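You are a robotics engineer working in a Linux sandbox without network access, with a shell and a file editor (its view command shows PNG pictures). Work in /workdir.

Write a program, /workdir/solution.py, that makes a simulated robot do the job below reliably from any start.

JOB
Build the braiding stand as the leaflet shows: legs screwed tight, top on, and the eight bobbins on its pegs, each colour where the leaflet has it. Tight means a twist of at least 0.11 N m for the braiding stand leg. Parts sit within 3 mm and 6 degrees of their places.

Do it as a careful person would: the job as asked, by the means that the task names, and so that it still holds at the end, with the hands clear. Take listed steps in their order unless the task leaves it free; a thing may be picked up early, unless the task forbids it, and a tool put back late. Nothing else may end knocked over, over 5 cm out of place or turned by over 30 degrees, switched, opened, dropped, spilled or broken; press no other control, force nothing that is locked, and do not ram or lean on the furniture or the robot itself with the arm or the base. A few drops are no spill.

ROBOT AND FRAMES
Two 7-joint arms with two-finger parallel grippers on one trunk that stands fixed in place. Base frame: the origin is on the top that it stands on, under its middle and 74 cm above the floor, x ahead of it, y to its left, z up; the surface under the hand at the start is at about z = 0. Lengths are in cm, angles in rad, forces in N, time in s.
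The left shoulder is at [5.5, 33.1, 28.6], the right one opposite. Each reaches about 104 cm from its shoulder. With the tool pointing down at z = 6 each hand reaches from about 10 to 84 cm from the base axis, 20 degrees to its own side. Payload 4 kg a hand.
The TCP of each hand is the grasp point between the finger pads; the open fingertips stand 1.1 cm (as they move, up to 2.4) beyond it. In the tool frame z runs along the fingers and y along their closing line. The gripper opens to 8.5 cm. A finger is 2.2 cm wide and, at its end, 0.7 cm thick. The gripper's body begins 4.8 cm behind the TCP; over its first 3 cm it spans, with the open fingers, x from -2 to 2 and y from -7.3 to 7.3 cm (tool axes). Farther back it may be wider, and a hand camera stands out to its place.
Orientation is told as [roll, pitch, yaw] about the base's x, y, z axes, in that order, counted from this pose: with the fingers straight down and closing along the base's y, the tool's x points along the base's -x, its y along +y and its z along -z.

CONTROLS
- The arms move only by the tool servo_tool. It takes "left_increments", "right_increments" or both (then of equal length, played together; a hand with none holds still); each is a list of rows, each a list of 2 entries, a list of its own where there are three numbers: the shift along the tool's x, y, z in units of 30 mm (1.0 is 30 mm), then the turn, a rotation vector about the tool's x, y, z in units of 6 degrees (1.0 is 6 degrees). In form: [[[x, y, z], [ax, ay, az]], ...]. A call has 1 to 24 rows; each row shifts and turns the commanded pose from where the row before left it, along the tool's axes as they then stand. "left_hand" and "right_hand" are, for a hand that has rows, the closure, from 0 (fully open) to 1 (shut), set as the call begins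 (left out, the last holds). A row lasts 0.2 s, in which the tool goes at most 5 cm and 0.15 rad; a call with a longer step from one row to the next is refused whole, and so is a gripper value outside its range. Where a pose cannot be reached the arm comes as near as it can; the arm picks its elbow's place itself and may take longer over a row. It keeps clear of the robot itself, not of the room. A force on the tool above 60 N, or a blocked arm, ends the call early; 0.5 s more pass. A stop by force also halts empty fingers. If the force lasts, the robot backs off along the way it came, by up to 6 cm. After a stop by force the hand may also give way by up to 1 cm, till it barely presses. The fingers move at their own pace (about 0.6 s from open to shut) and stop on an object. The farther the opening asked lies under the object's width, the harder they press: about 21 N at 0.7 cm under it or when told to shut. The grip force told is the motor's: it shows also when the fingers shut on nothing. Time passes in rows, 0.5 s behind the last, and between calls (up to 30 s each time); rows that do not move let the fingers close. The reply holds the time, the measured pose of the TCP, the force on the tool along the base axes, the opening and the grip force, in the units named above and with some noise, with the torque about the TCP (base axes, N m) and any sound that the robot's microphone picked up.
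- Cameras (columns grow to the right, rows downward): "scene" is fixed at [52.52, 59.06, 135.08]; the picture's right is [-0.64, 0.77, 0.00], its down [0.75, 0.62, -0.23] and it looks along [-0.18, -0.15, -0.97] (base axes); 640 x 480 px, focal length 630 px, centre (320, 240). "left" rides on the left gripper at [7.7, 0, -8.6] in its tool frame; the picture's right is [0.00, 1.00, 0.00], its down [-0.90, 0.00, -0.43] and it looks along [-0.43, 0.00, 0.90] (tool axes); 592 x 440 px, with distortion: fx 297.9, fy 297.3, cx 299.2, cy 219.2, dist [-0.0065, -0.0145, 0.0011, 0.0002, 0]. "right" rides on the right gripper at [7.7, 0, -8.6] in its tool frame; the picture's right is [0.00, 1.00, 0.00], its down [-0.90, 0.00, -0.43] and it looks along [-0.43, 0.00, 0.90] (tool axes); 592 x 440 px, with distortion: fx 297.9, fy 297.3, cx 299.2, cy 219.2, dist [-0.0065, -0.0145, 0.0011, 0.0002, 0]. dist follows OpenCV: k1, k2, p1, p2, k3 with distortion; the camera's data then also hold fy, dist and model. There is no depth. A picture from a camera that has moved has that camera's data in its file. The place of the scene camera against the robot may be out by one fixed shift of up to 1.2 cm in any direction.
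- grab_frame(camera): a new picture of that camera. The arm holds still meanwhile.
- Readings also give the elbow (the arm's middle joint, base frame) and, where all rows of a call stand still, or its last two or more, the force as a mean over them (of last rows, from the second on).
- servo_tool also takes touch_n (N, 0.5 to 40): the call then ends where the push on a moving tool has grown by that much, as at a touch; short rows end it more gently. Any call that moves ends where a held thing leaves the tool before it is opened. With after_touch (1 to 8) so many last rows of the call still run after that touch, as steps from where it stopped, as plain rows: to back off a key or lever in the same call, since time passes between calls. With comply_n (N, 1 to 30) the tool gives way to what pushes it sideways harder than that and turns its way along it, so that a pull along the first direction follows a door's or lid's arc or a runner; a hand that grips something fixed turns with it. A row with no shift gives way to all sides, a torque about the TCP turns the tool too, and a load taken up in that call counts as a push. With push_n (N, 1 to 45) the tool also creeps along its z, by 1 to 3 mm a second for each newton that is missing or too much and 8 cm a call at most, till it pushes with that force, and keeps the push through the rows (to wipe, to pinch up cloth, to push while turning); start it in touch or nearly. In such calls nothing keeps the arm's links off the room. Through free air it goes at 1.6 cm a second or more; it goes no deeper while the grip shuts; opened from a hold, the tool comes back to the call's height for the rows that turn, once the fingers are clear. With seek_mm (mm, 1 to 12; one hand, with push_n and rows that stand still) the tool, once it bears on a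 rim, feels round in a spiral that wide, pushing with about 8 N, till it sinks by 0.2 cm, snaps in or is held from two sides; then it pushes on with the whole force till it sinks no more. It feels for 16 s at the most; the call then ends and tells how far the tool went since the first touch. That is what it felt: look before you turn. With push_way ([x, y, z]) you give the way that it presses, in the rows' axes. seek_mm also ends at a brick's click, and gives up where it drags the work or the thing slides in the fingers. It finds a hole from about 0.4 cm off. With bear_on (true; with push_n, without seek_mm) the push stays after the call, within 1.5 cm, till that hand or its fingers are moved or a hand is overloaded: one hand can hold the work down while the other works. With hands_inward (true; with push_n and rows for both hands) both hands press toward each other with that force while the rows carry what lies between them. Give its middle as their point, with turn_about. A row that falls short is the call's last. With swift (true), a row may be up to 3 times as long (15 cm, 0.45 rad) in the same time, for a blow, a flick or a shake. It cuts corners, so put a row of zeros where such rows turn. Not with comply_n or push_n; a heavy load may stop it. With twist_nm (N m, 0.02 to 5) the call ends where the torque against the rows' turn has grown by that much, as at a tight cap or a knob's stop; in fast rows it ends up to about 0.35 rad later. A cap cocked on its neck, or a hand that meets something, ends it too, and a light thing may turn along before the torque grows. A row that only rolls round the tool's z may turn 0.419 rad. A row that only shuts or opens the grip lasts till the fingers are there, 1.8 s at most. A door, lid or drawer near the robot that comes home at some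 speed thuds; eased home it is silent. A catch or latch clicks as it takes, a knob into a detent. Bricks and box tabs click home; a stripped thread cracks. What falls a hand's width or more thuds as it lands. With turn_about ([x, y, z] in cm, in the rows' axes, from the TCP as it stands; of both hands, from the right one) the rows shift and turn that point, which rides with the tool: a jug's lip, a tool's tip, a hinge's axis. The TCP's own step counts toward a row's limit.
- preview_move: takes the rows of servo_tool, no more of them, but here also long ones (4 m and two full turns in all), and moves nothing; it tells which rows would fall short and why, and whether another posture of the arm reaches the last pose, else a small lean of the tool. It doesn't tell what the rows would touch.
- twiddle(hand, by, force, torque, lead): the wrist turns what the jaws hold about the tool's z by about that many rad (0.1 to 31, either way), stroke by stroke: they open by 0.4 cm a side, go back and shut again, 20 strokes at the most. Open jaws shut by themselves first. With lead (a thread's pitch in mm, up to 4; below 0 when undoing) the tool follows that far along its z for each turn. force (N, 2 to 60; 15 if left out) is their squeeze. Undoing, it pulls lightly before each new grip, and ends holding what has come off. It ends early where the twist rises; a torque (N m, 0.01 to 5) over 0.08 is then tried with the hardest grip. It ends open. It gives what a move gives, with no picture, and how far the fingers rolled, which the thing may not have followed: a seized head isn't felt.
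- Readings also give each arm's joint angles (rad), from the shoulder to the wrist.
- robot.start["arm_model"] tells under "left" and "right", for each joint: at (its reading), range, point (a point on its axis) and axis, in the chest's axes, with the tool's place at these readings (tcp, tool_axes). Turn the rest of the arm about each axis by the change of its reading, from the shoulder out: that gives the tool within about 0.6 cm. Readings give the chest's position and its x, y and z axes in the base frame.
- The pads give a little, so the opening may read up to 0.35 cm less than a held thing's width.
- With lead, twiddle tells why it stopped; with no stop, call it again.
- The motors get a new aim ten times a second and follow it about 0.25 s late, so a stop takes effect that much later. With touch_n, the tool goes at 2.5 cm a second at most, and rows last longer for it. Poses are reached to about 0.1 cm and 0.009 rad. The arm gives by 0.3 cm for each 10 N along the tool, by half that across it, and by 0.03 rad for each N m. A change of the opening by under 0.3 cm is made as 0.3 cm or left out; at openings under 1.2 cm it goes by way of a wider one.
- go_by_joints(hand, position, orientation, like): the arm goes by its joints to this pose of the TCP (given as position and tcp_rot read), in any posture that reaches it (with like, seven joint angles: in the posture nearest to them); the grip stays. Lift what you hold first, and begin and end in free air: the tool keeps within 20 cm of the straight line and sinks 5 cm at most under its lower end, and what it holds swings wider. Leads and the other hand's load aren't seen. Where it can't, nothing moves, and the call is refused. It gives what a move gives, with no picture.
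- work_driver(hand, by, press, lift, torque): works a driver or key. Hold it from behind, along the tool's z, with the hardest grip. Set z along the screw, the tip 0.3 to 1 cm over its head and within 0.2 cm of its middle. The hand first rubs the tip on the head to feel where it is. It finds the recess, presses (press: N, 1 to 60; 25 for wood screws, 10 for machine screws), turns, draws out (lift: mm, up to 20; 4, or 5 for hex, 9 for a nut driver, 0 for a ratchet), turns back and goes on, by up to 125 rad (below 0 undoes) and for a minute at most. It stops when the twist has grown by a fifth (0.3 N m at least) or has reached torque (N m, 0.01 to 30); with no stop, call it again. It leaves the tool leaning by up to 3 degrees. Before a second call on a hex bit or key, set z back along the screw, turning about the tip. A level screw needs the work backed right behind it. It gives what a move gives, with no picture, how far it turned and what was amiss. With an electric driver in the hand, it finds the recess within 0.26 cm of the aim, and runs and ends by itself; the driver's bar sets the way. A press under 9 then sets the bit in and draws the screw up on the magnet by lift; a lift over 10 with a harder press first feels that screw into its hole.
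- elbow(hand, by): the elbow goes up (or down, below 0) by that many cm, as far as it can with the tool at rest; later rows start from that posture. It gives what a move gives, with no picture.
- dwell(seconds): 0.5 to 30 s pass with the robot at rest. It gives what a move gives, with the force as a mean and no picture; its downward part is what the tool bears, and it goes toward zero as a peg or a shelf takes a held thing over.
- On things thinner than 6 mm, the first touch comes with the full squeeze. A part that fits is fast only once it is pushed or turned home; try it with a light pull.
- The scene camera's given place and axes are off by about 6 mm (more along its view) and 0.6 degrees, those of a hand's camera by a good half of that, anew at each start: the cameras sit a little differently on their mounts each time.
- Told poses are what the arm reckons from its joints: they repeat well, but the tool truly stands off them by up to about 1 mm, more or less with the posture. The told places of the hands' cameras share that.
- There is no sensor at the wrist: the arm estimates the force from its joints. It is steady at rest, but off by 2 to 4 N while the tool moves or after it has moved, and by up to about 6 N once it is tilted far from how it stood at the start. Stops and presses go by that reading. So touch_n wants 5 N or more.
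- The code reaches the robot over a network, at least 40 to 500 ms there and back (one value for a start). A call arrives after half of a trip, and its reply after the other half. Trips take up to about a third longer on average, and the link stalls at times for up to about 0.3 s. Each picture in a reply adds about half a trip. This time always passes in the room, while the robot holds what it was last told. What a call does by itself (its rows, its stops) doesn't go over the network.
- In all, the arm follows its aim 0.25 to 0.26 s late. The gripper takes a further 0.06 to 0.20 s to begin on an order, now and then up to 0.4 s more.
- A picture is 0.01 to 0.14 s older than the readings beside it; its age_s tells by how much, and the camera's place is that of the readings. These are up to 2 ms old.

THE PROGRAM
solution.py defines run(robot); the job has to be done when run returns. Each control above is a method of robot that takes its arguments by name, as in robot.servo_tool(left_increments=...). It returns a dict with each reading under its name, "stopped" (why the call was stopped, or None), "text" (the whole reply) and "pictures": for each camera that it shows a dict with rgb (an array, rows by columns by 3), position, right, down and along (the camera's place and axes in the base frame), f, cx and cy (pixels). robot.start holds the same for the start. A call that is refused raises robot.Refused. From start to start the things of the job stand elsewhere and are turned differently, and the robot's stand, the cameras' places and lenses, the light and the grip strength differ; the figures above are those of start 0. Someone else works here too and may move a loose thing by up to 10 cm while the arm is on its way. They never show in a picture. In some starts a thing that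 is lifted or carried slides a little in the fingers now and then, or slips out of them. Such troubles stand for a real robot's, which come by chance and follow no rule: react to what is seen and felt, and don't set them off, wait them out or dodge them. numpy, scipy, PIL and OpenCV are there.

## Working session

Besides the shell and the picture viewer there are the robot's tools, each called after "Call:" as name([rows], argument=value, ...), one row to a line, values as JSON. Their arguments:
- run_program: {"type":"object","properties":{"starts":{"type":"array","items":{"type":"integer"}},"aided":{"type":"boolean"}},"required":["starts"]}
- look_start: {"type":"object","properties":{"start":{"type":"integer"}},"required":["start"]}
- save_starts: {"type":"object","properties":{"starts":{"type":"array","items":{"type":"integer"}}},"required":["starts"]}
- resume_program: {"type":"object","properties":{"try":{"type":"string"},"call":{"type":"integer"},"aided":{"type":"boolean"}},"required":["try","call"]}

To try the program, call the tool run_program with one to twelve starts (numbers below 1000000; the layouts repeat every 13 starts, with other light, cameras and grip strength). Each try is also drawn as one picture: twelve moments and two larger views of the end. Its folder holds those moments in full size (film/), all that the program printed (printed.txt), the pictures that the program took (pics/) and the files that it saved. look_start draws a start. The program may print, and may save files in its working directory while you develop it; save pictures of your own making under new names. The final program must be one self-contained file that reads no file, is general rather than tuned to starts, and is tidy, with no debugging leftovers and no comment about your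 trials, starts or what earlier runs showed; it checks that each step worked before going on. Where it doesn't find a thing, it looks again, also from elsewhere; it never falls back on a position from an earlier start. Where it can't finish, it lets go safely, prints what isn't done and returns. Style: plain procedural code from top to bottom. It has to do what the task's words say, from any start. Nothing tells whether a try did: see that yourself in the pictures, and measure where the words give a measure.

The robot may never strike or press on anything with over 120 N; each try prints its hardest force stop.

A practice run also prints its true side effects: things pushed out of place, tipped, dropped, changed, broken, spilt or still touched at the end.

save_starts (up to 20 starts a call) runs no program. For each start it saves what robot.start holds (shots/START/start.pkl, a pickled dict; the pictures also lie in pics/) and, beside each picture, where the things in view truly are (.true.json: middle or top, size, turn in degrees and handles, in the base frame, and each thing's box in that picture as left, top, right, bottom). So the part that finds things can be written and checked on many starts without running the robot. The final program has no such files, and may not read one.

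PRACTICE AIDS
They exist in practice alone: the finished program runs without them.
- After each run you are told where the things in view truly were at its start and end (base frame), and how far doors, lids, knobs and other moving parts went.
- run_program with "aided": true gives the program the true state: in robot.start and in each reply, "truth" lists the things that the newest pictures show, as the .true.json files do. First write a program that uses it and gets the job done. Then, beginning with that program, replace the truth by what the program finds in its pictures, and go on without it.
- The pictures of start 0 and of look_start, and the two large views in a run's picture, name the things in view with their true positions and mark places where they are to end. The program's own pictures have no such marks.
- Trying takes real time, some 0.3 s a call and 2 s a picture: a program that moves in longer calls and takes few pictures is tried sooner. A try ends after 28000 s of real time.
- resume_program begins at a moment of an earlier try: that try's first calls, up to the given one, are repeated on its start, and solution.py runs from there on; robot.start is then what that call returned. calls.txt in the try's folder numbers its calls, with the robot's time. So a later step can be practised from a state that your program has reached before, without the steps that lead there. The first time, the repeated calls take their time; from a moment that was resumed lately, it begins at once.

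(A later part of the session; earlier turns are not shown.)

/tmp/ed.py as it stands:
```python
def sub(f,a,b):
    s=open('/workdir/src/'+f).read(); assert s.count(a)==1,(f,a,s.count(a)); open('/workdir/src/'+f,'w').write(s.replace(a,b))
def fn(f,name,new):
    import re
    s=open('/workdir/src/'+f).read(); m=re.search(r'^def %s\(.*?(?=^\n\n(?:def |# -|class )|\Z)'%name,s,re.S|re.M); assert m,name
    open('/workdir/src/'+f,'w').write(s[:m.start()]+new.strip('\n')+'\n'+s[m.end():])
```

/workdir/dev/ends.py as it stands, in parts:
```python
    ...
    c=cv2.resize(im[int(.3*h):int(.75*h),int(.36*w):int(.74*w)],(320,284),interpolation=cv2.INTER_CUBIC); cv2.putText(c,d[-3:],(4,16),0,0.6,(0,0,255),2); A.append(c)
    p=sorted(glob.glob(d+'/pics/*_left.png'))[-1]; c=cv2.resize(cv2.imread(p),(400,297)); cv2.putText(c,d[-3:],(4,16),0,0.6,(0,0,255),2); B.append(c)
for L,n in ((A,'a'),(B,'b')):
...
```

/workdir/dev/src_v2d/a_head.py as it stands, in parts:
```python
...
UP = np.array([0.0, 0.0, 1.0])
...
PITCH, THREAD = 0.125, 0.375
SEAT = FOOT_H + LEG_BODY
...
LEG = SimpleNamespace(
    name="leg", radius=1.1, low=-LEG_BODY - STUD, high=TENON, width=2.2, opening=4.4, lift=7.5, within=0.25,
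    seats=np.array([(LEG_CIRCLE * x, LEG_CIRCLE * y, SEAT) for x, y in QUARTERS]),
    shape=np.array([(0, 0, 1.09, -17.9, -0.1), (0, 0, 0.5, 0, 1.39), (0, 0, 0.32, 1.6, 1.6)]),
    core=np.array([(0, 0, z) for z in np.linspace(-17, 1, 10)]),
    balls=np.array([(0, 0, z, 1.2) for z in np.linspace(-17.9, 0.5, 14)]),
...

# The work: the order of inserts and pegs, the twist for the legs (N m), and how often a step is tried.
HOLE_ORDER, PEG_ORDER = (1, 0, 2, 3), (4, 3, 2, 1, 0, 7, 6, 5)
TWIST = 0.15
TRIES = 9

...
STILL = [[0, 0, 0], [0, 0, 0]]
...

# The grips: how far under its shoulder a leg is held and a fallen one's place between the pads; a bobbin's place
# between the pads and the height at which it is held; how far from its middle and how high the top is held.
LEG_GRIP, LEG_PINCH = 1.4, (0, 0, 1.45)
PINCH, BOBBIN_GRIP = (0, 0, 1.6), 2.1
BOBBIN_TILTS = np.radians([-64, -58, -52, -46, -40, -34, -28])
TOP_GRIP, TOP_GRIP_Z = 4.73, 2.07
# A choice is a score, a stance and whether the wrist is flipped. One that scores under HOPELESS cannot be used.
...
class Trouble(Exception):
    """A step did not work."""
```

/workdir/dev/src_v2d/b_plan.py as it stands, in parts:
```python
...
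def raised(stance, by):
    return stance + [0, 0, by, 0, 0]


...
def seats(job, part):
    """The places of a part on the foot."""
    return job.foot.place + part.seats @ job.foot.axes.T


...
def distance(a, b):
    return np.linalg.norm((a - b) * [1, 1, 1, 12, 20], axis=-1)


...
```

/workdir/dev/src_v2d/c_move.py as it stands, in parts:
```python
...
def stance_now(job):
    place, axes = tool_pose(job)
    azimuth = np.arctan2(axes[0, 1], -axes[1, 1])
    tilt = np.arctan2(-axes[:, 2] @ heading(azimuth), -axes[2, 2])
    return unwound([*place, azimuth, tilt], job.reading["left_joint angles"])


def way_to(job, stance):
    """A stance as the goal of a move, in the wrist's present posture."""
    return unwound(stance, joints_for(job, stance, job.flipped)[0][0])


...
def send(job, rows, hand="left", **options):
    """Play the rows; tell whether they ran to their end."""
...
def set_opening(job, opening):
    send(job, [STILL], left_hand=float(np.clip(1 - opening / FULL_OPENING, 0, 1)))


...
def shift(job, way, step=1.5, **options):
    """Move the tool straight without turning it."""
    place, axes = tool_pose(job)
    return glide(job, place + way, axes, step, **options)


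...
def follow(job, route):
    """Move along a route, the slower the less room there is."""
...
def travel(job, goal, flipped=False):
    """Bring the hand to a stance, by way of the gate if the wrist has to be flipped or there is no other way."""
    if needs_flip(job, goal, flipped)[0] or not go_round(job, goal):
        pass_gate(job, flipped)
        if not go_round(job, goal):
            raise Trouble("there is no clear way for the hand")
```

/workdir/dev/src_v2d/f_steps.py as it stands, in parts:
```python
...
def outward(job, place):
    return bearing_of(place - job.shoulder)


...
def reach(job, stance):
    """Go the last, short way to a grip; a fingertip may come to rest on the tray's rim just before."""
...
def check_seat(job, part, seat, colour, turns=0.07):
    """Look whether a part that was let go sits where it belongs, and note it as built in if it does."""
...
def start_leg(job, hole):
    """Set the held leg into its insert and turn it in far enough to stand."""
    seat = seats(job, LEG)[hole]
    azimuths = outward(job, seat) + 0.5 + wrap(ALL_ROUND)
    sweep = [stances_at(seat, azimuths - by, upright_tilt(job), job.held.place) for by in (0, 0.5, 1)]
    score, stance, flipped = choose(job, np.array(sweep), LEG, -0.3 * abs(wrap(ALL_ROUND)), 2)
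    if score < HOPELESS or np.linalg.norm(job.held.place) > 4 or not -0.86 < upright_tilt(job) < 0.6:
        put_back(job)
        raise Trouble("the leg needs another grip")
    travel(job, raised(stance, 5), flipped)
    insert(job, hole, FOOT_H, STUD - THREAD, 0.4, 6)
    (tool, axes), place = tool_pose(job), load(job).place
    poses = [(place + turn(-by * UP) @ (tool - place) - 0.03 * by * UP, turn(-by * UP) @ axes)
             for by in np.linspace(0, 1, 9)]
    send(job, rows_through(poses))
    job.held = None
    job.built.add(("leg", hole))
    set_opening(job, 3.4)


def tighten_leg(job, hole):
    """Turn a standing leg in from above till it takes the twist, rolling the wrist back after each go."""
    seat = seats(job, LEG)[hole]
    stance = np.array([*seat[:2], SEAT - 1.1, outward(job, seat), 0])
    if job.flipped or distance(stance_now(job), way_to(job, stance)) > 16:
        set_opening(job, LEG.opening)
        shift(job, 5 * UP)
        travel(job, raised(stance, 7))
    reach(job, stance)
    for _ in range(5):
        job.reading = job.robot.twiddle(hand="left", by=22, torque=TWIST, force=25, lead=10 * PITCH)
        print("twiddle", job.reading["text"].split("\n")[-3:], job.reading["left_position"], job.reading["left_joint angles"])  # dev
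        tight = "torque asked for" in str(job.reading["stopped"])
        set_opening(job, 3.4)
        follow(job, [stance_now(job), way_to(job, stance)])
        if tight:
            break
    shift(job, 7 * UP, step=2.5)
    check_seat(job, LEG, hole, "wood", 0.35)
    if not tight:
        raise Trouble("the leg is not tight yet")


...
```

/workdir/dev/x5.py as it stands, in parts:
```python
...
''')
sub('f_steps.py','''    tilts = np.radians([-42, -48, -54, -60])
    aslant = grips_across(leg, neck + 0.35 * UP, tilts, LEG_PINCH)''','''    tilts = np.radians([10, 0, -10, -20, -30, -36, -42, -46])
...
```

Call:
run_program(starts=[600,601,602,603,604,605,606,607,608,609,1717,1719], aided=true)

```text
start 600: the program ran to its end; ended at 603 s after 185 calls; force stops 0; side effects: none; picture: runs/027_start600/film.png
truly, at the start (base frame, cm): braiding stand foot middle [28.1, 34.4, 2.3], turned 91.0 degrees; braiding stand top middle [32.5, 9.5, 0.8], turned 116.0 degrees; braiding bobbin middle [21.1, 59.6, 2.1], turned 89.0 degrees; braiding bobbin middle [34.2, 52.8, 2.1], turned 129.0 degrees; braiding bobbin middle [27.7, 59.5, 2.1], turned 169.0 degrees; braiding bobbin middle [14.4, 53.0, 2.1], turned -151.0 degrees; braiding bobbin middle [34.3, 59.4, 2.1], turned -111.0 degrees; braiding bobbin middle [14.5, 59.6, 2.1], turned -71.0 degrees; braiding bobbin middle [21.0, 53.0, 2.1], turned -31.0 degrees; braiding bobbin middle [27.6, 52.9, 2.1], turned 9.0 degrees; braiding stand leg middle [15.8, 9.1, 11.1], turned 104.0 degrees; braiding stand leg middle [9.6, 7.5, 11.1], turned 104.0 degrees; braiding stand leg middle [14.2, 15.3, 11.1], turned 104.0 degrees; braiding stand leg middle [8.0, 13.7, 11.1], turned 104.0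 degrees; bobbin tray middle [24.3, 56.2, 0.7], turned 89.0 degrees; stand leg rack middle [11.9, 11.4, 2.2], turned 104.0 degrees
truly, at the end (base frame, cm): braiding stand foot middle [29.7, 35.0, 2.3], turned 90.0 degrees; braiding stand top middle [32.5, 9.5, 0.8], turned 116.0 degrees; braiding bobbin middle [21.1, 59.6, 2.1], turned 89.0 degrees; braiding bobbin middle [34.2, 52.8, 2.1], turned 129.0 degrees; braiding bobbin middle [27.7, 59.5, 2.1], turned 169.0 degrees; braiding bobbin middle [14.4, 53.0, 2.1], turned -151.0 degrees; braiding bobbin middle [34.3, 59.4, 2.1], turned -111.0 degrees; braiding bobbin middle [14.5, 59.6, 2.1], turned -71.0 degrees; braiding bobbin middle [21.0, 53.0, 2.1], turned -31.0 degrees; braiding bobbin middle [27.6, 52.9, 2.1], turned 9.0 degrees; braiding stand leg middle [26.0, 38.6, 11.4], turned -164.0 degrees; braiding stand leg middle [33.4, 31.3, 11.4], turned 154.0 degrees; braiding stand leg middle [33.3, 38.7, 11.4], turned -168.0 degrees; braiding stand leg middle [26.0, 31.3, 11.4], turned -148.0 degrees; bobbin tray middle [24.3, 56.2, 0.7], turned 89.0 degrees; stand leg rack middle [11.9, 11.4, 2.2], turned 104.0 degrees
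F 25 grip 38.1 tw16.9/6 -54 f+1 | tw0.7/2 -7 f+0 | snug +0 f+0 
F 12 grip 37.5 tw15.2/6 -153 f+0 | tw2.0/3 -7 f+0 | SNUG +0 f+0 
F 12 grip 37.6 tw16.8/6 -64 f+1 | tw0.7/2 -9 f+1 | snug +0 f+0 
F 25 grip 37.9 tw15.2/6 -154 f+1 | tw2.0/3 -8 f+1 | snug -1 f+1

start 601: the program ran to its end; ended at 618 s after 192 calls; force stops 0; side effects: none; picture: runs/027_start601/film.png
truly, at the start (base frame, cm): braiding stand foot middle [26.5, 38.5, 2.3], turned 91.0 degrees; braiding stand top middle [30.4, 9.3, 0.8], turned 128.0 degrees; braiding bobbin middle [23.3, 64.4, 2.1], turned 92.0 degrees; braiding bobbin middle [36.7, 58.3, 2.1], turned 132.0 degrees; braiding bobbin middle [29.8, 64.7, 2.1], turned 172.0 degrees; braiding bobbin middle [16.9, 57.6, 2.1], turned -148.0 degrees; braiding bobbin middle [36.4, 64.9, 2.1], turned -108.0 degrees; braiding bobbin middle [16.7, 64.2, 2.1], turned -68.0 degrees; braiding bobbin middle [23.5, 57.8, 2.1], turned -28.0 degrees; braiding bobbin middle [30.1, 58.1, 2.1], turned 12.0 degrees; braiding stand leg middle [11.4, 14.1, 11.1], turned 95.0 degrees; braiding stand leg middle [5.0, 13.6, 11.1], turned 95.0 degrees; braiding stand leg middle [10.9, 20.5, 11.1], turned 95.0 degrees; braiding stand leg middle [4.5, 20.0, 11.1], turned 95.0 degrees; bobbin tray middle [26.7, 61.3, 0.7], turned 92.0 degrees; swift knob middle [23.0, -25.5, 1.0], turned 90.0 degrees
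truly, at the end (base frame, cm): braiding stand foot middle [27.4, 38.9, 2.3], turned 85.0 degrees; braiding stand top middle [30.4, 9.3, 0.8], turned 128.0 degrees; braiding bobbin middle [23.3, 64.4, 2.1], turned 92.0 degrees; braiding bobbin middle [36.7, 58.3, 2.1], turned 132.0 degrees; braiding bobbin middle [29.8, 64.7, 2.1], turned 172.0 degrees; braiding bobbin middle [16.9, 57.6, 2.1], turned -148.0 degrees; braiding bobbin middle [36.4, 64.9, 2.1], turned -108.0 degrees; braiding bobbin middle [16.7, 64.2, 2.1], turned -68.0 degrees; braiding bobbin middle [23.5, 57.8, 2.1], turned -28.0 degrees; braiding bobbin middle [30.1, 58.1, 2.1], turned 12.0 degrees; braiding stand leg middle [24.1, 42.9, 11.4], turned -158.0 degrees; braiding stand leg middle [31.4, 42.2, 11.4], turned -158.0 degrees; braiding stand leg middle [23.4, 35.5, 11.4], turned -147.0 degrees; braiding stand leg middle [30.7, 34.9, 11.4], turned -152.0 degrees; bobbin tray middle [26.7, 61.3, 0.7], turned 92.0 degrees; stand leg rack middle [8.0, 17.0, 2.2], turned 95.0 degrees
F 25 grip 40.8 tw16.1/6 -103 f+1 | tw1.7/3 -7 f+5 | snug +0 f+5 
F 12 grip 40.8 tw15.2/6 -151 f+0 | tw2.0/3 -6 f+0 | snug +0 f+0 
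F 12 grip 41.8 tw16.6/6 -73 f+0 | tw0.7/1 -33 f+0 | tw0.0/0 -34 f+0 | tw0.4/2 -9 f+1 | snug +0 f+0 
F 25 grip 41.0 tw15.2/6 -153 f+0 | tw2.0/3 -7 f+0 | SNUG -4 f+0

start 602: the program ran to its end; ended at 796 s after 300 calls; force stops 0; side effects: braid leg is still touched; picture: runs/027_start602/film.png
truly, at the start (base frame, cm): braiding stand foot middle [24.6, 39.4, 2.3], turned 90.0 degrees; braiding stand top middle [30.8, 10.3, 0.8], turned 111.0 degrees; braiding bobbin middle [20.2, 65.5, 2.1], turned 93.0 degrees; braiding bobbin middle [33.7, 59.6, 2.1], turned 133.0 degrees; braiding bobbin middle [26.8, 65.9, 2.1], turned 173.0 degrees; braiding bobbin middle [13.9, 58.6, 2.1], turned -147.0 degrees; braiding bobbin middle [33.4, 66.2, 2.1], turned -107.0 degrees; braiding bobbin middle [13.6, 65.2, 2.1], turned -67.0 degrees; braiding bobbin middle [20.5, 59.0, 2.1], turned -27.0 degrees; braiding bobbin middle [27.1, 59.3, 2.1], turned 13.0 degrees; braiding stand leg middle [16.2, 10.9, 11.1], turned 92.0 degrees; braiding stand leg middle [9.8, 10.7, 11.1], turned 92.0 degrees; braiding stand leg middle [16.0, 17.3, 11.1], turned 92.0 degrees; braiding stand leg middle [9.6, 17.1, 11.1], turned 92.0 degrees; bobbin tray middle [23.7, 62.4, 0.7], turned 93.0 degrees; stand leg rack middle [12.9, 14.0, 2.2], turned 92.0 degrees
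truly, at the end (base frame, cm): braiding stand foot middle [32.6, 37.8, 2.3], turned 73.0 degrees; braiding stand top middle [30.8, 10.3, 0.8], turned 111.0 degrees; braiding bobbin middle [20.2, 65.5, 2.1], turned 93.0 degrees; braiding bobbin middle [33.7, 59.6, 2.1], turned 133.0 degrees; braiding bobbin middle [26.8, 65.9, 2.1], turned 173.0 degrees; braiding bobbin middle [13.9, 58.6, 2.1], turned -147.0 degrees; braiding bobbin middle [33.4, 66.2, 2.1], turned -107.0 degrees; braiding bobbin middle [13.6, 65.2, 2.1], turned -67.0 degrees; braiding bobbin middle [20.5, 59.0, 2.1], turned -27.0 degrees; braiding bobbin middle [27.1, 59.3, 2.1], turned 13.0 degrees; braiding stand leg middle [30.2, 42.4, 11.4], turned -163.0 degrees; braiding stand leg middle [28.0, 35.4, 11.4], turned -161.0 degrees; braiding stand leg middle [37.2, 40.3, 11.4], turned -175.0 degrees; braiding stand leg middle [35.1, 33.2, 11.4], turned -168.0 degrees; bobbin tray middle [23.7, 62.4, 0.7], turned 93.0 degrees; stand leg rack middle [12.9, 14.0, 2.2], turned 92.0 degrees
F 25 grip 34.3 tw16.4/6 -84 f+1 | tw1.3/3 -3 f+1 | snug +0 f+2 
F 12 grip 33.2 tw15.2/6 -154 f+1 | tw2.0/3 -7 f+1 | snug +0 f+0 
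F 12 grip 33.9 tw14.8/6 -174 f+0 | tw2.5/3 -5 f+0 | SNUG -1 f+0 
F 25 grip 34.2 tw15.2/6 -155 f+0 | tw2.0/3 -7 f+0 | SNUG -2 f+0 
Trouble in draw_foot: the foot is not where it was
Trouble in draw_foot: the foot is not where it was
Trouble in draw_foot: the foot is not where it was
Trouble in draw_foot: the foot is not where it was
Trouble in draw_foot: the foot is not where it was

start 603: the program ran to its end; ended at 562 s after 184 calls; force stops 0; side effects: none; picture: runs/027_start603/film.png
truly, at the start (base frame, cm): braiding stand foot middle [24.1, 33.2, 2.3], turned 89.0 degrees; braiding stand top middle [34.4, 7.4, 0.8], turned 109.0 degrees; braiding bobbin middle [13.8, 60.6, 2.1], turned 81.0 degrees; braiding bobbin middle [25.7, 51.9, 2.1], turned 121.0 degrees; braiding bobbin middle [20.3, 59.5, 2.1], turned 161.0 degrees; braiding bobbin middle [6.2, 55.1, 2.1], turned -159.0 degrees; braiding bobbin middle [26.8, 58.5, 2.1], turned -119.0 degrees; braiding bobbin middle [7.3, 61.7, 2.1], turned -79.0 degrees; braiding bobbin middle [12.7, 54.1, 2.1], turned -39.0 degrees; braiding bobbin middle [19.2, 53.0, 2.1], turned 1.0 degrees; braiding stand leg middle [16.2, 7.7, 11.1], turned 84.0 degrees; braiding stand leg middle [9.9, 8.4, 11.1], turned 84.0 degrees; braiding stand leg middle [16.9, 14.1, 11.1], turned 84.0 degrees; braiding stand leg middle [10.5, 14.7, 11.1], turned 84.0 degrees; bobbin tray middle [16.5, 56.8, 0.7], turned 81.0 degrees; stand leg rack middle [13.4, 11.2, 2.2], turned 84.0 degrees
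truly, at the end (base frame, cm): braiding stand foot middle [27.0, 32.0, 2.3], turned 88.0 degrees; braiding stand top middle [34.4, 7.4, 0.8], turned 109.0 degrees; braiding bobbin middle [13.8, 60.6, 2.1], turned 81.0 degrees; braiding bobbin middle [25.7, 51.9, 2.1], turned 121.0 degrees; braiding bobbin middle [20.3, 59.5, 2.1], turned 161.0 degrees; braiding bobbin middle [6.2, 55.1, 2.1], turned -159.0 degrees; braiding bobbin middle [26.8, 58.5, 2.1], turned -119.0 degrees; braiding bobbin middle [7.3, 61.7, 2.1], turned -79.0 degrees; braiding bobbin middle [12.7, 54.1, 2.1], turned -39.0 degrees; braiding bobbin middle [19.2, 53.0, 2.1], turned 1.0 degrees; braiding stand leg middle [30.8, 35.6, 11.4], turned -173.0 degrees; braiding stand leg middle [23.2, 28.5, 11.4], turned 178.0 degrees; braiding stand leg middle [23.4, 35.8, 11.4], turned -178.0 degrees; braiding stand leg middle [30.5, 28.3, 11.4], turned 178.0 degrees; stand leg rack middle [13.4, 11.2, 2.2], turned 84.0 degrees; bobbin tray middle [16.5, 56.8, 0.7], turned 81.0 degrees
F 25 grip 38.0 tw15.2/6 -157 f+1 | tw2.5/3 -8 f+1 | SNUG -1 f+1 
F 12 grip 37.6 tw15.2/6 -153 f+0 | tw2.0/3 -7 f+0 | snug +0 f+0 
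F 12 grip 37.5 tw15.2/6 -153 f+0 | tw2.5/3 -7 f+0 | SNUG +0 f+0 
F 25 grip 37.3 tw15.2/6 -152 f+0 | tw2.0/3 -7 f+0 | SNUG +0 f+0

start 604: the program ran to its end; ended at 639 s after 191 calls; force stops 0; side effects: none; picture: runs/027_start604/film.png
truly, at the start (base frame, cm): braiding stand foot middle [27.2, 38.4, 2.3], turned 93.0 degrees; braiding stand top middle [31.8, 13.6, 0.8], turned 109.0 degrees; braiding bobbin middle [16.6, 64.7, 2.1], turned 96.0 degrees; braiding bobbin middle [30.4, 59.4, 2.1], turned 136.0 degrees; braiding bobbin middle [23.2, 65.3, 2.1], turned 176.0 degrees; braiding bobbin middle [10.7, 57.4, 2.1], turned -144.0 degrees; braiding bobbin middle [29.8, 66.0, 2.1], turned -104.0 degrees; braiding bobbin middle [10.1, 64.0, 2.1], turned -64.0 degrees; braiding bobbin middle [17.3, 58.1, 2.1], turned -24.0 degrees; braiding bobbin middle [23.9, 58.8, 2.1], turned 16.0 degrees; braiding stand leg middle [14.4, 12.0, 11.1], turned 75.0 degrees; braiding stand leg middle [8.2, 13.6, 11.1], turned 75.0 degrees; braiding stand leg middle [16.0, 18.1, 11.1], turned 75.0 degrees; braiding stand leg middle [9.9, 19.8, 11.1], turned 75.0 degrees; braiding stand leaflet middle [-11.1, 50.5, 13.3], turned 91.0 degrees; bobbin tray middle [20.3, 61.7, 0.7], turned 96.0 degrees
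truly, at the end (base frame, cm): braiding stand foot middle [29.5, 37.1, 2.3], turned 91.0 degrees; braiding stand top middle [31.8, 13.6, 0.8], turned 109.0 degrees; braiding bobbin middle [16.6, 64.7, 2.1], turned 96.0 degrees; braiding bobbin middle [30.4, 59.4, 2.1], turned 136.0 degrees; braiding bobbin middle [23.2, 65.3, 2.1], turned 176.0 degrees; braiding bobbin middle [10.7, 57.4, 2.1], turned -144.0 degrees; braiding bobbin middle [29.8, 66.0, 2.1], turned -104.0 degrees; braiding bobbin middle [10.1, 64.0, 2.1], turned -64.0 degrees; braiding bobbin middle [17.3, 58.1, 2.1], turned -24.0 degrees; braiding bobbin middle [23.9, 58.8, 2.1], turned 16.0 degrees; braiding stand leg middle [25.8, 40.7, 11.4], turned -169.0 degrees; braiding stand leg middle [25.8, 33.3, 11.4], turned -164.0 degrees; braiding stand leg middle [33.1, 40.8, 11.4], turned 175.0 degrees; braiding stand leg middle [33.2, 33.4, 11.4], turned 176.0 degrees; stand leg rack middle [12.1, 15.9, 2.2], turned 75.0 degrees; bobbin tray middle [20.3, 61.7, 0.7], turned 96.0 degrees
F 25 grip 33.5 tw17.1/6 -50 f+1 | tw0.6/2 -8 f+2 | snug +0 f+2 
F 12 grip 33.7 tw15.2/6 -153 f+0 | tw2.0/3 -6 f+0 | SNUG +0 f+0 
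F 12 grip 33.7 tw16.8/6 -62 f+1 | tw0.7/2 -11 f+1 | SNUG -8 f+0 
F 25 grip 33.9 tw15.2/6 -154 f+0 | tw2.0/3 -5 f+0 | SNUG +1 f-1

start 605: the program ran to its end; ended at 550 s after 182 calls; force stops 0; side effects: none; picture: runs/027_start605/film.png
truly, at the start (base frame, cm): braiding stand foot middle [24.5, 38.0, 2.3], turned 90.0 degrees; braiding stand top middle [31.1, 10.7, 0.8], turned 112.0 degrees; braiding bobbin middle [19.2, 64.9, 2.1], turned 103.0 degrees; braiding bobbin middle [33.5, 61.3, 2.1], turned 143.0 degrees; braiding bobbin middle [25.7, 66.3, 2.1], turned -177.0 degrees; braiding bobbin middle [14.2, 57.0, 2.1], turned -137.0 degrees; braiding bobbin middle [32.1, 67.7, 2.1], turned -97.0 degrees; braiding bobbin middle [12.8, 63.4, 2.1], turned -57.0 degrees; braiding bobbin middle [20.7, 58.4, 2.1], turned -17.0 degrees; braiding bobbin middle [27.1, 59.9, 2.1], turned 23.0 degrees; braiding stand leg middle [15.1, 11.9, 11.1], turned 108.0 degrees; braiding stand leg middle [9.0, 9.9, 11.1], turned 108.0 degrees; braiding stand leg middle [13.1, 18.0, 11.1], turned 108.0 degrees; braiding stand leg middle [7.0, 16.0, 11.1], turned 108.0 degrees; bobbin tray middle [23.2, 62.4, 0.7], turned 103.0 degrees; stand leg rack middle [11.0, 14.0, 2.2], turned 108.0 degrees
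truly, at the end (base frame, cm): braiding stand foot middle [27.5, 38.8, 2.3], turned 85.0 degrees; braiding stand top middle [31.1, 10.7, 0.8], turned 112.0 degrees; braiding bobbin middle [19.2, 64.9, 2.1], turned 103.0 degrees; braiding bobbin middle [33.5, 61.3, 2.1], turned 143.0 degrees; braiding bobbin middle [25.7, 66.3, 2.1], turned -177.0 degrees; braiding bobbin middle [14.2, 57.0, 2.1], turned -137.0 degrees; braiding bobbin middle [32.1, 67.7, 2.1], turned -97.0 degrees; braiding bobbin middle [12.8, 63.4, 2.1], turned -57.0 degrees; braiding bobbin middle [20.7, 58.4, 2.1], turned -17.0 degrees; braiding bobbin middle [27.1, 59.9, 2.1], turned 23.0 degrees; braiding stand leg middle [24.2, 42.8, 11.4], turned -151.0 degrees; braiding stand leg middle [31.5, 42.1, 11.4], turned -128.0 degrees; braiding stand leg middle [23.5, 35.5, 11.4], turned -164.0 degrees; braiding stand leg middle [30.8, 34.8, 11.4], turned -126.0 degrees; stand leg rack middle [11.0, 14.0, 2.2], turned 108.0 degrees; bobbin tray middle [23.2, 62.4, 0.7], turned 103.0 degrees
F 25 grip 32.6 tw16.4/6 -82 f+0 | tw1.2/3 -4 f+0 | SNUG +0 f+4 
F 12 grip 32.9 tw15.2/6 -154 f+1 | tw2.0/3 -5 f+1 | SNUG -1 f+1 
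F 12 grip 32.6 tw15.2/6 -153 f+0 | tw2.1/3 -7 f+0 | SNUG +0 f+0 
F 25 grip 32.9 tw15.2/6 -151 f+0 | tw2.0/3 -6 f+0 | SNUG -1 f+0

start 606: the program ran to its end; ended at 566 s after 190 calls; force stops 0; side effects: none; picture: runs/027_start606/film.png
truly, at the start (base frame, cm): braiding stand foot middle [24.5, 38.0, 2.3], turned 90.0 degrees; braiding stand top middle [32.4, 11.3, 0.8], turned 104.0 degrees; braiding bobbin middle [16.7, 64.6, 2.1], turned 82.0 degrees; braiding bobbin middle [28.9, 56.3, 2.1], turned 122.0 degrees; braiding bobbin middle [23.3, 63.7, 2.1], turned 162.0 degrees; braiding bobbin middle [9.3, 59.0, 2.1], turned -158.0 degrees; braiding bobbin middle [29.8, 62.8, 2.1], turned -118.0 degrees; braiding bobbin middle [10.2, 65.6, 2.1], turned -78.0 degrees; braiding bobbin middle [15.8, 58.1, 2.1], turned -38.0 degrees; braiding bobbin middle [22.4, 57.2, 2.1], turned 2.0 degrees; braiding stand leg middle [13.7, 13.8, 11.1], turned 89.0 degrees; braiding stand leg middle [7.3, 14.0, 11.1], turned 89.0 degrees; braiding stand leg middle [13.8, 20.2, 11.1], turned 89.0 degrees; braiding stand leg middle [7.4, 20.4, 11.1], turned 89.0 degrees; bobbin tray middle [19.6, 60.9, 0.7], turned 82.0 degrees; swift knob middle [23.0, -25.5, 1.0], turned 90.0 degrees
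truly, at the end (base frame, cm): braiding stand foot middle [27.4, 39.2, 2.3], turned 88.0 degrees; braiding stand top middle [32.4, 11.3, 0.8], turned 104.0 degrees; braiding bobbin middle [16.7, 64.6, 2.1], turned 82.0 degrees; braiding bobbin middle [28.9, 56.3, 2.1], turned 122.0 degrees; braiding bobbin middle [23.3, 63.7, 2.1], turned 162.0 degrees; braiding bobbin middle [9.3, 59.0, 2.1], turned -158.0 degrees; braiding bobbin middle [29.8, 62.8, 2.1], turned -118.0 degrees; braiding bobbin middle [10.2, 65.6, 2.1], turned -78.0 degrees; braiding bobbin middle [15.8, 58.1, 2.1], turned -38.0 degrees; braiding bobbin middle [22.4, 57.2, 2.1], turned 2.0 degrees; braiding stand leg middle [23.9, 43.0, 11.4], turned -150.0 degrees; braiding stand leg middle [31.2, 42.7, 11.4], turned -139.0 degrees; braiding stand leg middle [23.7, 35.6, 11.4], turned -171.0 degrees; braiding stand leg middle [31.0, 35.4, 11.4], turned -161.0 degrees; stand leg rack middle [10.6, 17.1, 2.2], turned 89.0 degrees; bobbin tray middle [19.6, 60.9, 0.7], turned 82.0 degrees
F 25 grip 36.7 tw16.8/6 -63 f+0 | tw0.7/2 -8 f+0 | snug +0 f+0 
F 12 grip 36.6 tw15.2/6 -154 f+0 | tw2.0/3 -3 f+0 | SNUG +0 f+0 
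F 12 grip 36.5 tw16.6/6 -74 f+1 | tw1.3/3 -3 f+1 | snug +0 f+1 
F 25 grip 36.8 tw15.2/6 -152 f+0 | tw2.0/3 -5 f+0 | SNUG +0 f+0

start 607: the program ran to its end; ended at 615 s after 207 calls; force stops 0; side effects: none; picture: runs/027_start607/film.png
truly, at the start (base frame, cm): braiding stand foot middle [24.5, 38.0, 2.3], turned 90.0 degrees; braiding stand top middle [33.9, 14.2, 0.8], turned 113.0 degrees; braiding bobbin middle [18.8, 63.8, 2.1], turned 85.0 degrees; braiding bobbin middle [31.4, 56.1, 2.1], turned 125.0 degrees; braiding bobbin middle [25.4, 63.2, 2.1], turned 165.0 degrees; braiding bobbin middle [11.6, 57.8, 2.1], turned -155.0 degrees; braiding bobbin middle [32.0, 62.6, 2.1], turned -115.0 degrees; braiding bobbin middle [12.2, 64.4, 2.1], turned -75.0 degrees; braiding bobbin middle [18.2, 57.2, 2.1], turned -35.0 degrees; braiding bobbin middle [24.8, 56.7, 2.1], turned 5.0 degrees; braiding stand leg middle [17.8, 11.0, 11.1], turned 82.0 degrees; braiding stand leg middle [11.5, 11.9, 11.1], turned 82.0 degrees; braiding stand leg middle [18.7, 17.4, 11.1], turned 82.0 degrees; braiding stand leg middle [12.3, 18.2, 11.1], turned 82.0 degrees; bobbin tray middle [21.8, 60.2, 0.7], turned 85.0 degrees; stand leg rack middle [15.1, 14.6, 2.2], turned 82.0 degrees
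truly, at the end (base frame, cm): braiding stand foot middle [27.5, 39.4, 2.3], turned 86.0 degrees; braiding stand top middle [33.9, 14.2, 0.8], turned 113.0 degrees; braiding bobbin middle [18.8, 63.8, 2.1], turned 85.0 degrees; braiding bobbin middle [31.4, 56.1, 2.1], turned 125.0 degrees; braiding bobbin middle [25.4, 63.2, 2.1], turned 165.0 degrees; braiding bobbin middle [11.6, 57.8, 2.1], turned -155.0 degrees; braiding bobbin middle [32.0, 62.6, 2.1], turned -115.0 degrees; braiding bobbin middle [12.2, 64.4, 2.1], turned -75.0 degrees; braiding bobbin middle [18.2, 57.2, 2.1], turned -35.0 degrees; braiding bobbin middle [24.8, 56.7, 2.1], turned 5.0 degrees; braiding stand leg middle [31.5, 42.8, 11.4], turned -170.0 degrees; braiding stand leg middle [23.6, 36.0, 11.4], turned -164.0 degrees; braiding stand leg middle [24.1, 43.4, 11.4], turned -166.0 degrees; braiding stand leg middle [30.9, 35.5, 11.4], turned -176.0 degrees; stand leg rack middle [15.1, 14.6, 2.2], turned 82.0 degrees; bobbin tray middle [21.8, 60.2, 0.7], turned 85.0 degrees
F 25 grip 34.4 tw16.9/6 -50 f+0 | tw0.6/2 -7 f+0 | SNUG -4 f+1 
F 12 grip 34.9 tw15.2/6 -154 f+1 | tw2.0/3 -5 f+1 | snug -1 f+2 
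F 12 grip 34.5 tw15.2/6 -152 f+1 | tw2.1/3 -7 f+1 | SNUG -2 f+1 
F 25 grip 34.9 tw15.2/6 -154 f+0 | tw2.0/3 -3 f+0 | snug +1 f+0

start 608: the program ran to its end; ended at 599 s after 183 calls; force stops 0; side effects: none; picture: runs/027_start608/film.png
truly, at the start (base frame, cm): braiding stand foot middle [24.1, 32.8, 2.3], turned 90.0 degrees; braiding stand top middle [29.5, 7.3, 0.8], turned 100.0 degrees; braiding bobbin middle [19.7, 59.5, 2.1], turned 83.0 degrees; braiding bobbin middle [32.0, 51.3, 2.1], turned 123.0 degrees; braiding bobbin middle [26.3, 58.7, 2.1], turned 163.0 degrees; braiding bobbin middle [12.4, 53.7, 2.1], turned -157.0 degrees; braiding bobbin middle [32.8, 57.9, 2.1], turned -117.0 degrees; braiding bobbin middle [13.2, 60.3, 2.1], turned -77.0 degrees; braiding bobbin middle [18.9, 52.9, 2.1], turned -37.0 degrees; braiding bobbin middle [25.5, 52.1, 2.1], turned 3.0 degrees; braiding stand leg middle [12.7, 9.7, 11.1], turned 93.0 degrees; braiding stand leg middle [6.3, 9.3, 11.1], turned 93.0 degrees; braiding stand leg middle [12.4, 16.1, 11.1], turned 93.0 degrees; braiding stand leg middle [6.0, 15.7, 11.1], turned 93.0 degrees; bobbin tray middle [22.6, 55.8, 0.7], turned 83.0 degrees; stand leg rack middle [9.3, 12.7, 2.2], turned 93.0 degrees
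truly, at the end (base frame, cm): braiding stand foot middle [27.3, 31.3, 2.3], turned 85.0 degrees; braiding stand top middle [29.5, 7.3, 0.8], turned 100.0 degrees; braiding bobbin middle [19.7, 59.5, 2.1], turned 83.0 degrees; braiding bobbin middle [32.0, 51.3, 2.1], turned 123.0 degrees; braiding bobbin middle [26.3, 58.7, 2.1], turned 163.0 degrees; braiding bobbin middle [12.4, 53.7, 2.1], turned -157.0 degrees; braiding bobbin middle [32.8, 57.9, 2.1], turned -117.0 degrees; braiding bobbin middle [13.2, 60.3, 2.1], turned -77.0 degrees; braiding bobbin middle [18.9, 52.9, 2.1], turned -37.0 degrees; braiding bobbin middle [25.5, 52.1, 2.1], turned 3.0 degrees; braiding stand leg middle [23.9, 35.3, 11.4], turned -171.0 degrees; braiding stand leg middle [30.6, 27.3, 11.4], turned 113.0 degrees; braiding stand leg middle [31.3, 34.6, 11.4], turned -171.0 degrees; braiding stand leg middle [23.3, 27.9, 11.4], turned -175.0 degrees; stand leg rack middle [9.3, 12.7, 2.2], turned 93.0 degrees; bobbin tray middle [22.6, 55.8, 0.7], turned 83.0 degrees
F 25 grip 32.9 tw15.0/6 -163 f+1 | tw2.5/3 -8 f+5 | snug -5 f+5 
F 12 grip 32.3 tw15.2/6 -152 f+0 | tw2.0/3 -7 f+0 | SNUG +0 f+0 
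F 12 grip 32.6 tw16.6/6 -74 f+0 | tw1.2/3 -1 f+0 | snug +0 f+0 
F 25 grip 32.7 tw15.2/6 -155 f+0 | tw2.0/3 -3 f+0 | snug +0 f+0

start 609: the program ran to its end; ended at 616 s after 185 calls; force stops 0; side effects: none; picture: runs/027_start609/film.png
truly, at the start (base frame, cm): braiding stand foot middle [27.9, 28.1, 2.3], turned 89.0 degrees; braiding stand top middle [32.0, -0.5, 0.8], turned 98.0 degrees; braiding bobbin middle [25.6, 56.7, 2.1], turned 79.0 degrees; braiding bobbin middle [37.3, 47.7, 2.1], turned 119.0 degrees; braiding bobbin middle [32.0, 55.4, 2.1], turned 159.0 degrees; braiding bobbin middle [17.8, 51.4, 2.1], turned -161.0 degrees; braiding bobbin middle [38.5, 54.2, 2.1], turned -121.0 degrees; braiding bobbin middle [19.1, 57.9, 2.1], turned -81.0 degrees; braiding bobbin middle [24.3, 50.2, 2.1], turned -41.0 degrees; braiding bobbin middle [30.8, 48.9, 2.1], turned -1.0 degrees; braiding stand leg middle [16.4, 1.7, 11.1], turned 98.0 degrees; braiding stand leg middle [10.1, 0.7, 11.1], turned 98.0 degrees; braiding stand leg middle [15.5, 8.0, 11.1], turned 98.0 degrees; braiding stand leg middle [9.2, 7.1, 11.1], turned 98.0 degrees; bobbin tray middle [28.2, 52.8, 0.7], turned 79.0 degrees; stand leg rack middle [12.8, 4.4, 2.2], turned 98.0 degrees
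truly, at the end (base frame, cm): braiding stand foot middle [30.5, 26.7, 2.3], turned 88.0 degrees; braiding stand top middle [32.0, -0.5, 0.8], turned 98.0 degrees; braiding bobbin middle [25.6, 56.7, 2.1], turned 79.0 degrees; braiding bobbin middle [37.3, 47.7, 2.1], turned 119.0 degrees; braiding bobbin middle [32.0, 55.4, 2.1], turned 159.0 degrees; braiding bobbin middle [17.8, 51.4, 2.1], turned -161.0 degrees; braiding bobbin middle [38.5, 54.2, 2.1], turned -121.0 degrees; braiding bobbin middle [19.1, 57.9, 2.1], turned -81.0 degrees; braiding bobbin middle [24.3, 50.2, 2.1], turned -41.0 degrees; braiding bobbin middle [30.8, 48.9, 2.1], turned -1.0 degrees; braiding stand leg middle [26.9, 30.5, 11.4], turned 175.0 degrees; braiding stand leg middle [34.0, 22.9, 11.4], turned 162.0 degrees; braiding stand leg middle [34.3, 30.2, 11.4], turned 176.0 degrees; braiding stand leg middle [26.6, 23.2, 11.4], turned 125.0 degrees; stand leg rack middle [12.8, 4.4, 2.2], turned 98.0 degrees; bobbin tray middle [28.2, 52.8, 0.7], turned 79.0 degrees
F 25 grip 22.9 tw16.9/6 -53 f+1 | tw0.7/2 -3 f+0 | snug +0 f+0 
F 12 grip 22.6 tw15.2/6 -151 f+0 | tw2.1/3 +0 f+0 | snug +1 f+0 
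F 12 grip 22.8 tw15.2/6 -154 f+0 | tw2.0/3 -3 f+1 | snug +0 f+1 
F 25 grip 22.8 tw15.4/6 -143 f+0 | tw2.1/3 -6 f+1 | snug -3 f+0

start 1717: the program ran to its end; ended at 575 s after 188 calls; force stops 0; side effects: none; picture: runs/027_start1717/film.png
truly, at the start (base frame, cm): braiding stand foot middle [24.5, 38.0, 2.3], turned 90.0 degrees; braiding stand top middle [32.3, 10.6, 0.8], turned 106.0 degrees; braiding bobbin middle [26.3, 64.7, 2.1], turned 83.0 degrees; braiding bobbin middle [38.6, 56.7, 2.1], turned 123.0 degrees; braiding bobbin middle [32.8, 64.0, 2.1], turned 163.0 degrees; braiding bobbin middle [18.9, 59.0, 2.1], turned -157.0 degrees; braiding bobbin middle [39.4, 63.2, 2.1], turned -117.0 degrees; braiding bobbin middle [19.7, 65.5, 2.1], turned -77.0 degrees; braiding bobbin middle [25.5, 58.2, 2.1], turned -37.0 degrees; braiding bobbin middle [32.0, 57.4, 2.1], turned 3.0 degrees; braiding stand leg middle [15.7, 12.0, 11.1], turned 102.0 degrees; braiding stand leg middle [9.4, 10.7, 11.1], turned 102.0 degrees; braiding stand leg middle [14.3, 18.3, 11.1], turned 102.0 degrees; braiding stand leg middle [8.1, 16.9, 11.1], turned 102.0 degrees; bobbin tray middle [29.2, 61.1, 0.7], turned 83.0 degrees; stand leg rack middle [11.9, 14.5, 2.2], turned 102.0 degrees
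truly, at the end (base frame, cm): braiding stand foot middle [27.3, 39.5, 2.3], turned 85.0 degrees; braiding stand top middle [32.3, 10.6, 0.8], turned 106.0 degrees; braiding bobbin middle [26.3, 64.7, 2.1], turned 83.0 degrees; braiding bobbin middle [38.6, 56.7, 2.1], turned 123.0 degrees; braiding bobbin middle [32.8, 64.0, 2.1], turned 163.0 degrees; braiding bobbin middle [18.9, 59.0, 2.1], turned -157.0 degrees; braiding bobbin middle [39.4, 63.2, 2.1], turned -117.0 degrees; braiding bobbin middle [19.7, 65.5, 2.1], turned -77.0 degrees; braiding bobbin middle [25.5, 58.2, 2.1], turned -37.0 degrees; braiding bobbin middle [32.0, 57.4, 2.1], turned 3.0 degrees; braiding stand leg middle [23.9, 43.4, 11.4], turned -151.0 degrees; braiding stand leg middle [31.3, 42.8, 11.4], turned -131.0 degrees; braiding stand leg middle [23.3, 36.1, 11.4], turned -165.0 degrees; braiding stand leg middle [30.7, 35.5, 11.4], turned -143.0 degrees; bobbin tray middle [29.2, 61.1, 0.7], turned 83.0 degrees; stand leg rack middle [11.9, 14.5, 2.2], turned 102.0 degrees
F 25 grip 24.8 tw16.4/6 -81 f+0 | tw1.2/3 -2 f+0 | snug +1 f+1 
F 12 grip 24.9 tw15.2/6 -150 f-1 | tw2.0/3 -7 f+0 | snug +0 f+1 
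F 12 grip 24.6 tw16.6/6 -72 f+1 | tw1.2/3 -1 f+3 | snug +0 f+2 
F 25 grip 25.5 tw15.2/6 -152 f+0 | tw2.0/3 -7 f+0 | SNUG +0 f+0

start 1719: the program ran to its end; ended at 557 s after 186 calls; force stops 0; side effects: none; picture: runs/027_start1719/film.png
truly, at the start (base frame, cm): braiding stand foot middle [26.5, 38.5, 2.3], turned 91.0 degrees; braiding stand top middle [30.4, 9.3, 0.8], turned 128.0 degrees; braiding bobbin middle [23.3, 64.4, 2.1], turned 92.0 degrees; braiding bobbin middle [36.7, 58.3, 2.1], turned 132.0 degrees; braiding bobbin middle [29.8, 64.7, 2.1], turned 172.0 degrees; braiding bobbin middle [16.9, 57.6, 2.1], turned -148.0 degrees; braiding bobbin middle [36.4, 64.9, 2.1], turned -108.0 degrees; braiding bobbin middle [16.7, 64.2, 2.1], turned -68.0 degrees; braiding bobbin middle [23.5, 57.8, 2.1], turned -28.0 degrees; braiding bobbin middle [30.1, 58.1, 2.1], turned 12.0 degrees; braiding stand leg middle [11.4, 14.1, 11.1], turned 95.0 degrees; braiding stand leg middle [5.0, 13.6, 11.1], turned 95.0 degrees; braiding stand leg middle [10.9, 20.5, 11.1], turned 95.0 degrees; braiding stand leg middle [4.5, 20.0, 11.1], turned 95.0 degrees; bobbin tray middle [26.7, 61.3, 0.7], turned 92.0 degrees; swift knob middle [23.0, -25.5, 1.0], turned 90.0 degrees
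truly, at the end (base frame, cm): braiding stand foot middle [27.8, 38.6, 2.3], turned 85.0 degrees; braiding stand top middle [30.4, 9.3, 0.8], turned 128.0 degrees; braiding bobbin middle [23.3, 64.4, 2.1], turned 92.0 degrees; braiding bobbin middle [36.7, 58.3, 2.1], turned 132.0 degrees; braiding bobbin middle [29.8, 64.7, 2.1], turned 172.0 degrees; braiding bobbin middle [16.9, 57.6, 2.1], turned -148.0 degrees; braiding bobbin middle [36.4, 64.9, 2.1], turned -108.0 degrees; braiding bobbin middle [16.7, 64.2, 2.1], turned -68.0 degrees; braiding bobbin middle [23.5, 57.8, 2.1], turned -28.0 degrees; braiding bobbin middle [30.1, 58.1, 2.1], turned 12.0 degrees; braiding stand leg middle [24.5, 42.6, 11.4], turned -153.0 degrees; braiding stand leg middle [31.8, 41.9, 11.4], turned -153.0 degrees; braiding stand leg middle [23.8, 35.3, 11.4], turned -171.0 degrees; braiding stand leg middle [31.1, 34.6, 11.4], turned -157.0 degrees; bobbin tray middle [26.7, 61.3, 0.7], turned 92.0 degrees; stand leg rack middle [8.0, 17.0, 2.2], turned 95.0 degrees
F 25 grip 41.6 tw16.4/6 -81 f+1 | tw1.2/3 -1 f+3 | SNUG -1 f+4 
F 12 grip 42.0 tw15.2/6 -152 f+1 | tw2.0/3 -7 f+1 | SNUG -6 f+1 
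F 12 grip 41.5 tw16.6/6 -72 f+1 | tw1.2/3 +0 f+3 | snug +1 f+1 
F 25 grip 41.5 tw15.2/6 -155 f+0 | tw2.0/3 -4 f+0 | snug +0 f+0
```

```bash
cd /workdir/dev; cat > x7.py <<'EOF'
from ed import *
fn('f_steps.py','tighten_leg','''
def nip_leg(job):
    """Give a seated leg a last, slow turn with the hardest grip, for a margin over the twist that was felt."""
    set_opening(job, 0)
    send(job, [[[0, 0, 0], [0, 0, 0.4]]] * 4 + [STILL], twist_nm=MOST_TWIST)
    set_opening(job, LEG_FREE)


def tighten_leg(job, hole):
    """Turn a standing leg in from above till it takes the twist, rolling the wrist back after each go."""
    seat = seats(job, LEG)[hole]
    stance = np.array([*seat[:2], SEAT - 1.1, outward(job, seat), 0])
    if job.flipped or distance(stance_now(job), way_to(job, stance)) > 16:
        set_opening(job, LEG.opening)
        shift(job, 5 * UP)
        travel(job, raised(stance, 7))
    reach(job, stance)
    for _ in range(5):
        job.reading = job.robot.twiddle(hand="left", by=22, torque=TWIST, force=15, lead=10 * PITCH)
        print("twiddle", job.reading["text"].split("\\n")[-3:], job.reading["left_position"], job.reading["left_joint angles"])  # dev
        tight = "torque asked for" in str(job.reading["stopped"])
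        set_opening(job, LEG_FREE)
        follow(job, [stance_now(job), way_to(job, stance)])
        if tight:
            nip_leg(job)
            break
    shift(job, 7 * UP, step=2.5)
    check_seat(job, LEG, hole, "wood", 0.45)
    if not tight:
        raise Trouble("the leg is not tight yet")
''')
sub('f_steps.py','''    job.built.add(("leg", hole))
    set_opening(job, 3.4)''','''    job.built.add(("leg", hole))
    set_opening(job, LEG_FREE)''')
sub('a_head.py','''# The work: the order of inserts and pegs, the twist for the legs (N m), and how often a step is tried.
HOLE_ORDER, PEG_ORDER = (1, 0, 2, 3), (4, 3, 2, 1, 0, 7, 6, 5)
TWIST = 0.15
''','''# The work: the order of inserts and pegs, the least and most twist for a leg (N m), and how often a step is tried.
HOLE_ORDER, PEG_ORDER = (1, 0, 2, 3), (4, 3, 2, 1, 0, 7, 6, 5)
TWIST, MOST_TWIST = 0.15, 0.5
''')
sub('a_head.py','''# The grips: how far under its shoulder a leg is held and a fallen one's place between the pads; a bobbin's place
# between the pads and the height at which it is held; how far from its middle and how high the top is held.
LEG_GRIP, LEG_PINCH = 1.4, (0, 0, 1.45)
PINCH, BOBBIN_GRIP = (0, 0, 1.6), 2.1
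BOBBIN_TILTS = np.radians([-64, -58, -52, -46, -40, -34, -28])
TOP_GRIP''','''# How far under its shoulder a leg is held, a fallen one's place between the pads, and the opening that frees it.
LEG_GRIP, LEG_PINCH, LEG_FREE = 1.4, (0, 0, 1.45), 3.4
# A bobbin's place between the pads, the height at which it is held, and the tilts that get it in between the legs.
PINCH, BOBBIN_GRIP = (0, 0, 1.6), 2.1
BOBBIN_TILTS = np.radians([-64, -58, -52, -46, -40, -34, -28])
# How far from its middle and how high the top is held.
TOP_GRIP''')
EOF
python x7.py; cd ..; python dev/build.py final; for s in 1714 1721 1724; do echo $s; ls runs/025_start$s/pics/*_left.png | sed 's/.*\///; s/_left.png//' | tr '\n' ' '; echo; done
```

```text
1496 lines
unused: []
twice: set()
1714
000 007 010 012 016 020 023 025 028 032 039 046 059 061 064 069 073 082 086 113 118 125 129 149 154 161 165 181 186 191 195 214 221 229 233 241 248 254 258 265 268 275 279 286 290 295 299 306 309 314 318 323 326 334 338 343 351 357 361 367 371 385 387 389 392 399 408 412 419 427 435 439 446 
1721
000 007 010 014 018 022 025 027 030 034 041 048 056 061 081 087 095 099 118 123 131 135 155 160 171 175 181 188 194 212 218 227 231 238 247 252 256 262 265 271 275 282 285 291 295 301 308 316 318 325 329 337 340 347 354 361 378 380 382 385 391 401 405 410 414 423 427 434 440 447 451 458 
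1724
000 007 010 012 016 020 022 025 027 031 039 045 053 058 081 087 095 099 118 123 131 135 155 160 168 172 192 199 208 211 218 225 233 237 244 247 254 258 264 267 273 275 283 290 303 305 307 310 316 326 330 337 341 349 353 360 364 372 375 383 387 394 398 405 412 420 423 430 
```

```bash
cd /workdir; sed -i 's/check_seat(job, LEG, hole, "wood", 0.45)/check_seat(job, LEG, hole, "wood", 0.35)/' src/f_steps.py; python dev/build.py final; python - <<'EOF'
import cv2,numpy as np
ims=[]
for s,ns in ((1714,(46,59,69,73,82)),(1714,(367,371,385,399,408)),(1721,(340,347,354,361,378)),(1724,(283,290,303,316,326))):
  for n in ns:
    im=cv2.resize(cv2.imread('runs/025_start%d/pics/%03d_left.png'%(s,n)),(380,282)); cv2.putText(im,'%d %d'%(s,n),(4,18),0,0.6,(0,0,255),2); ims.append(im)
cv2.imwrite('v/a.png',np.vstack([np.hstack(ims[i:i+5]) for i in range(0,20,5)]))
EOF
```

```text
1496 lines
unused: []
twice: set()
```

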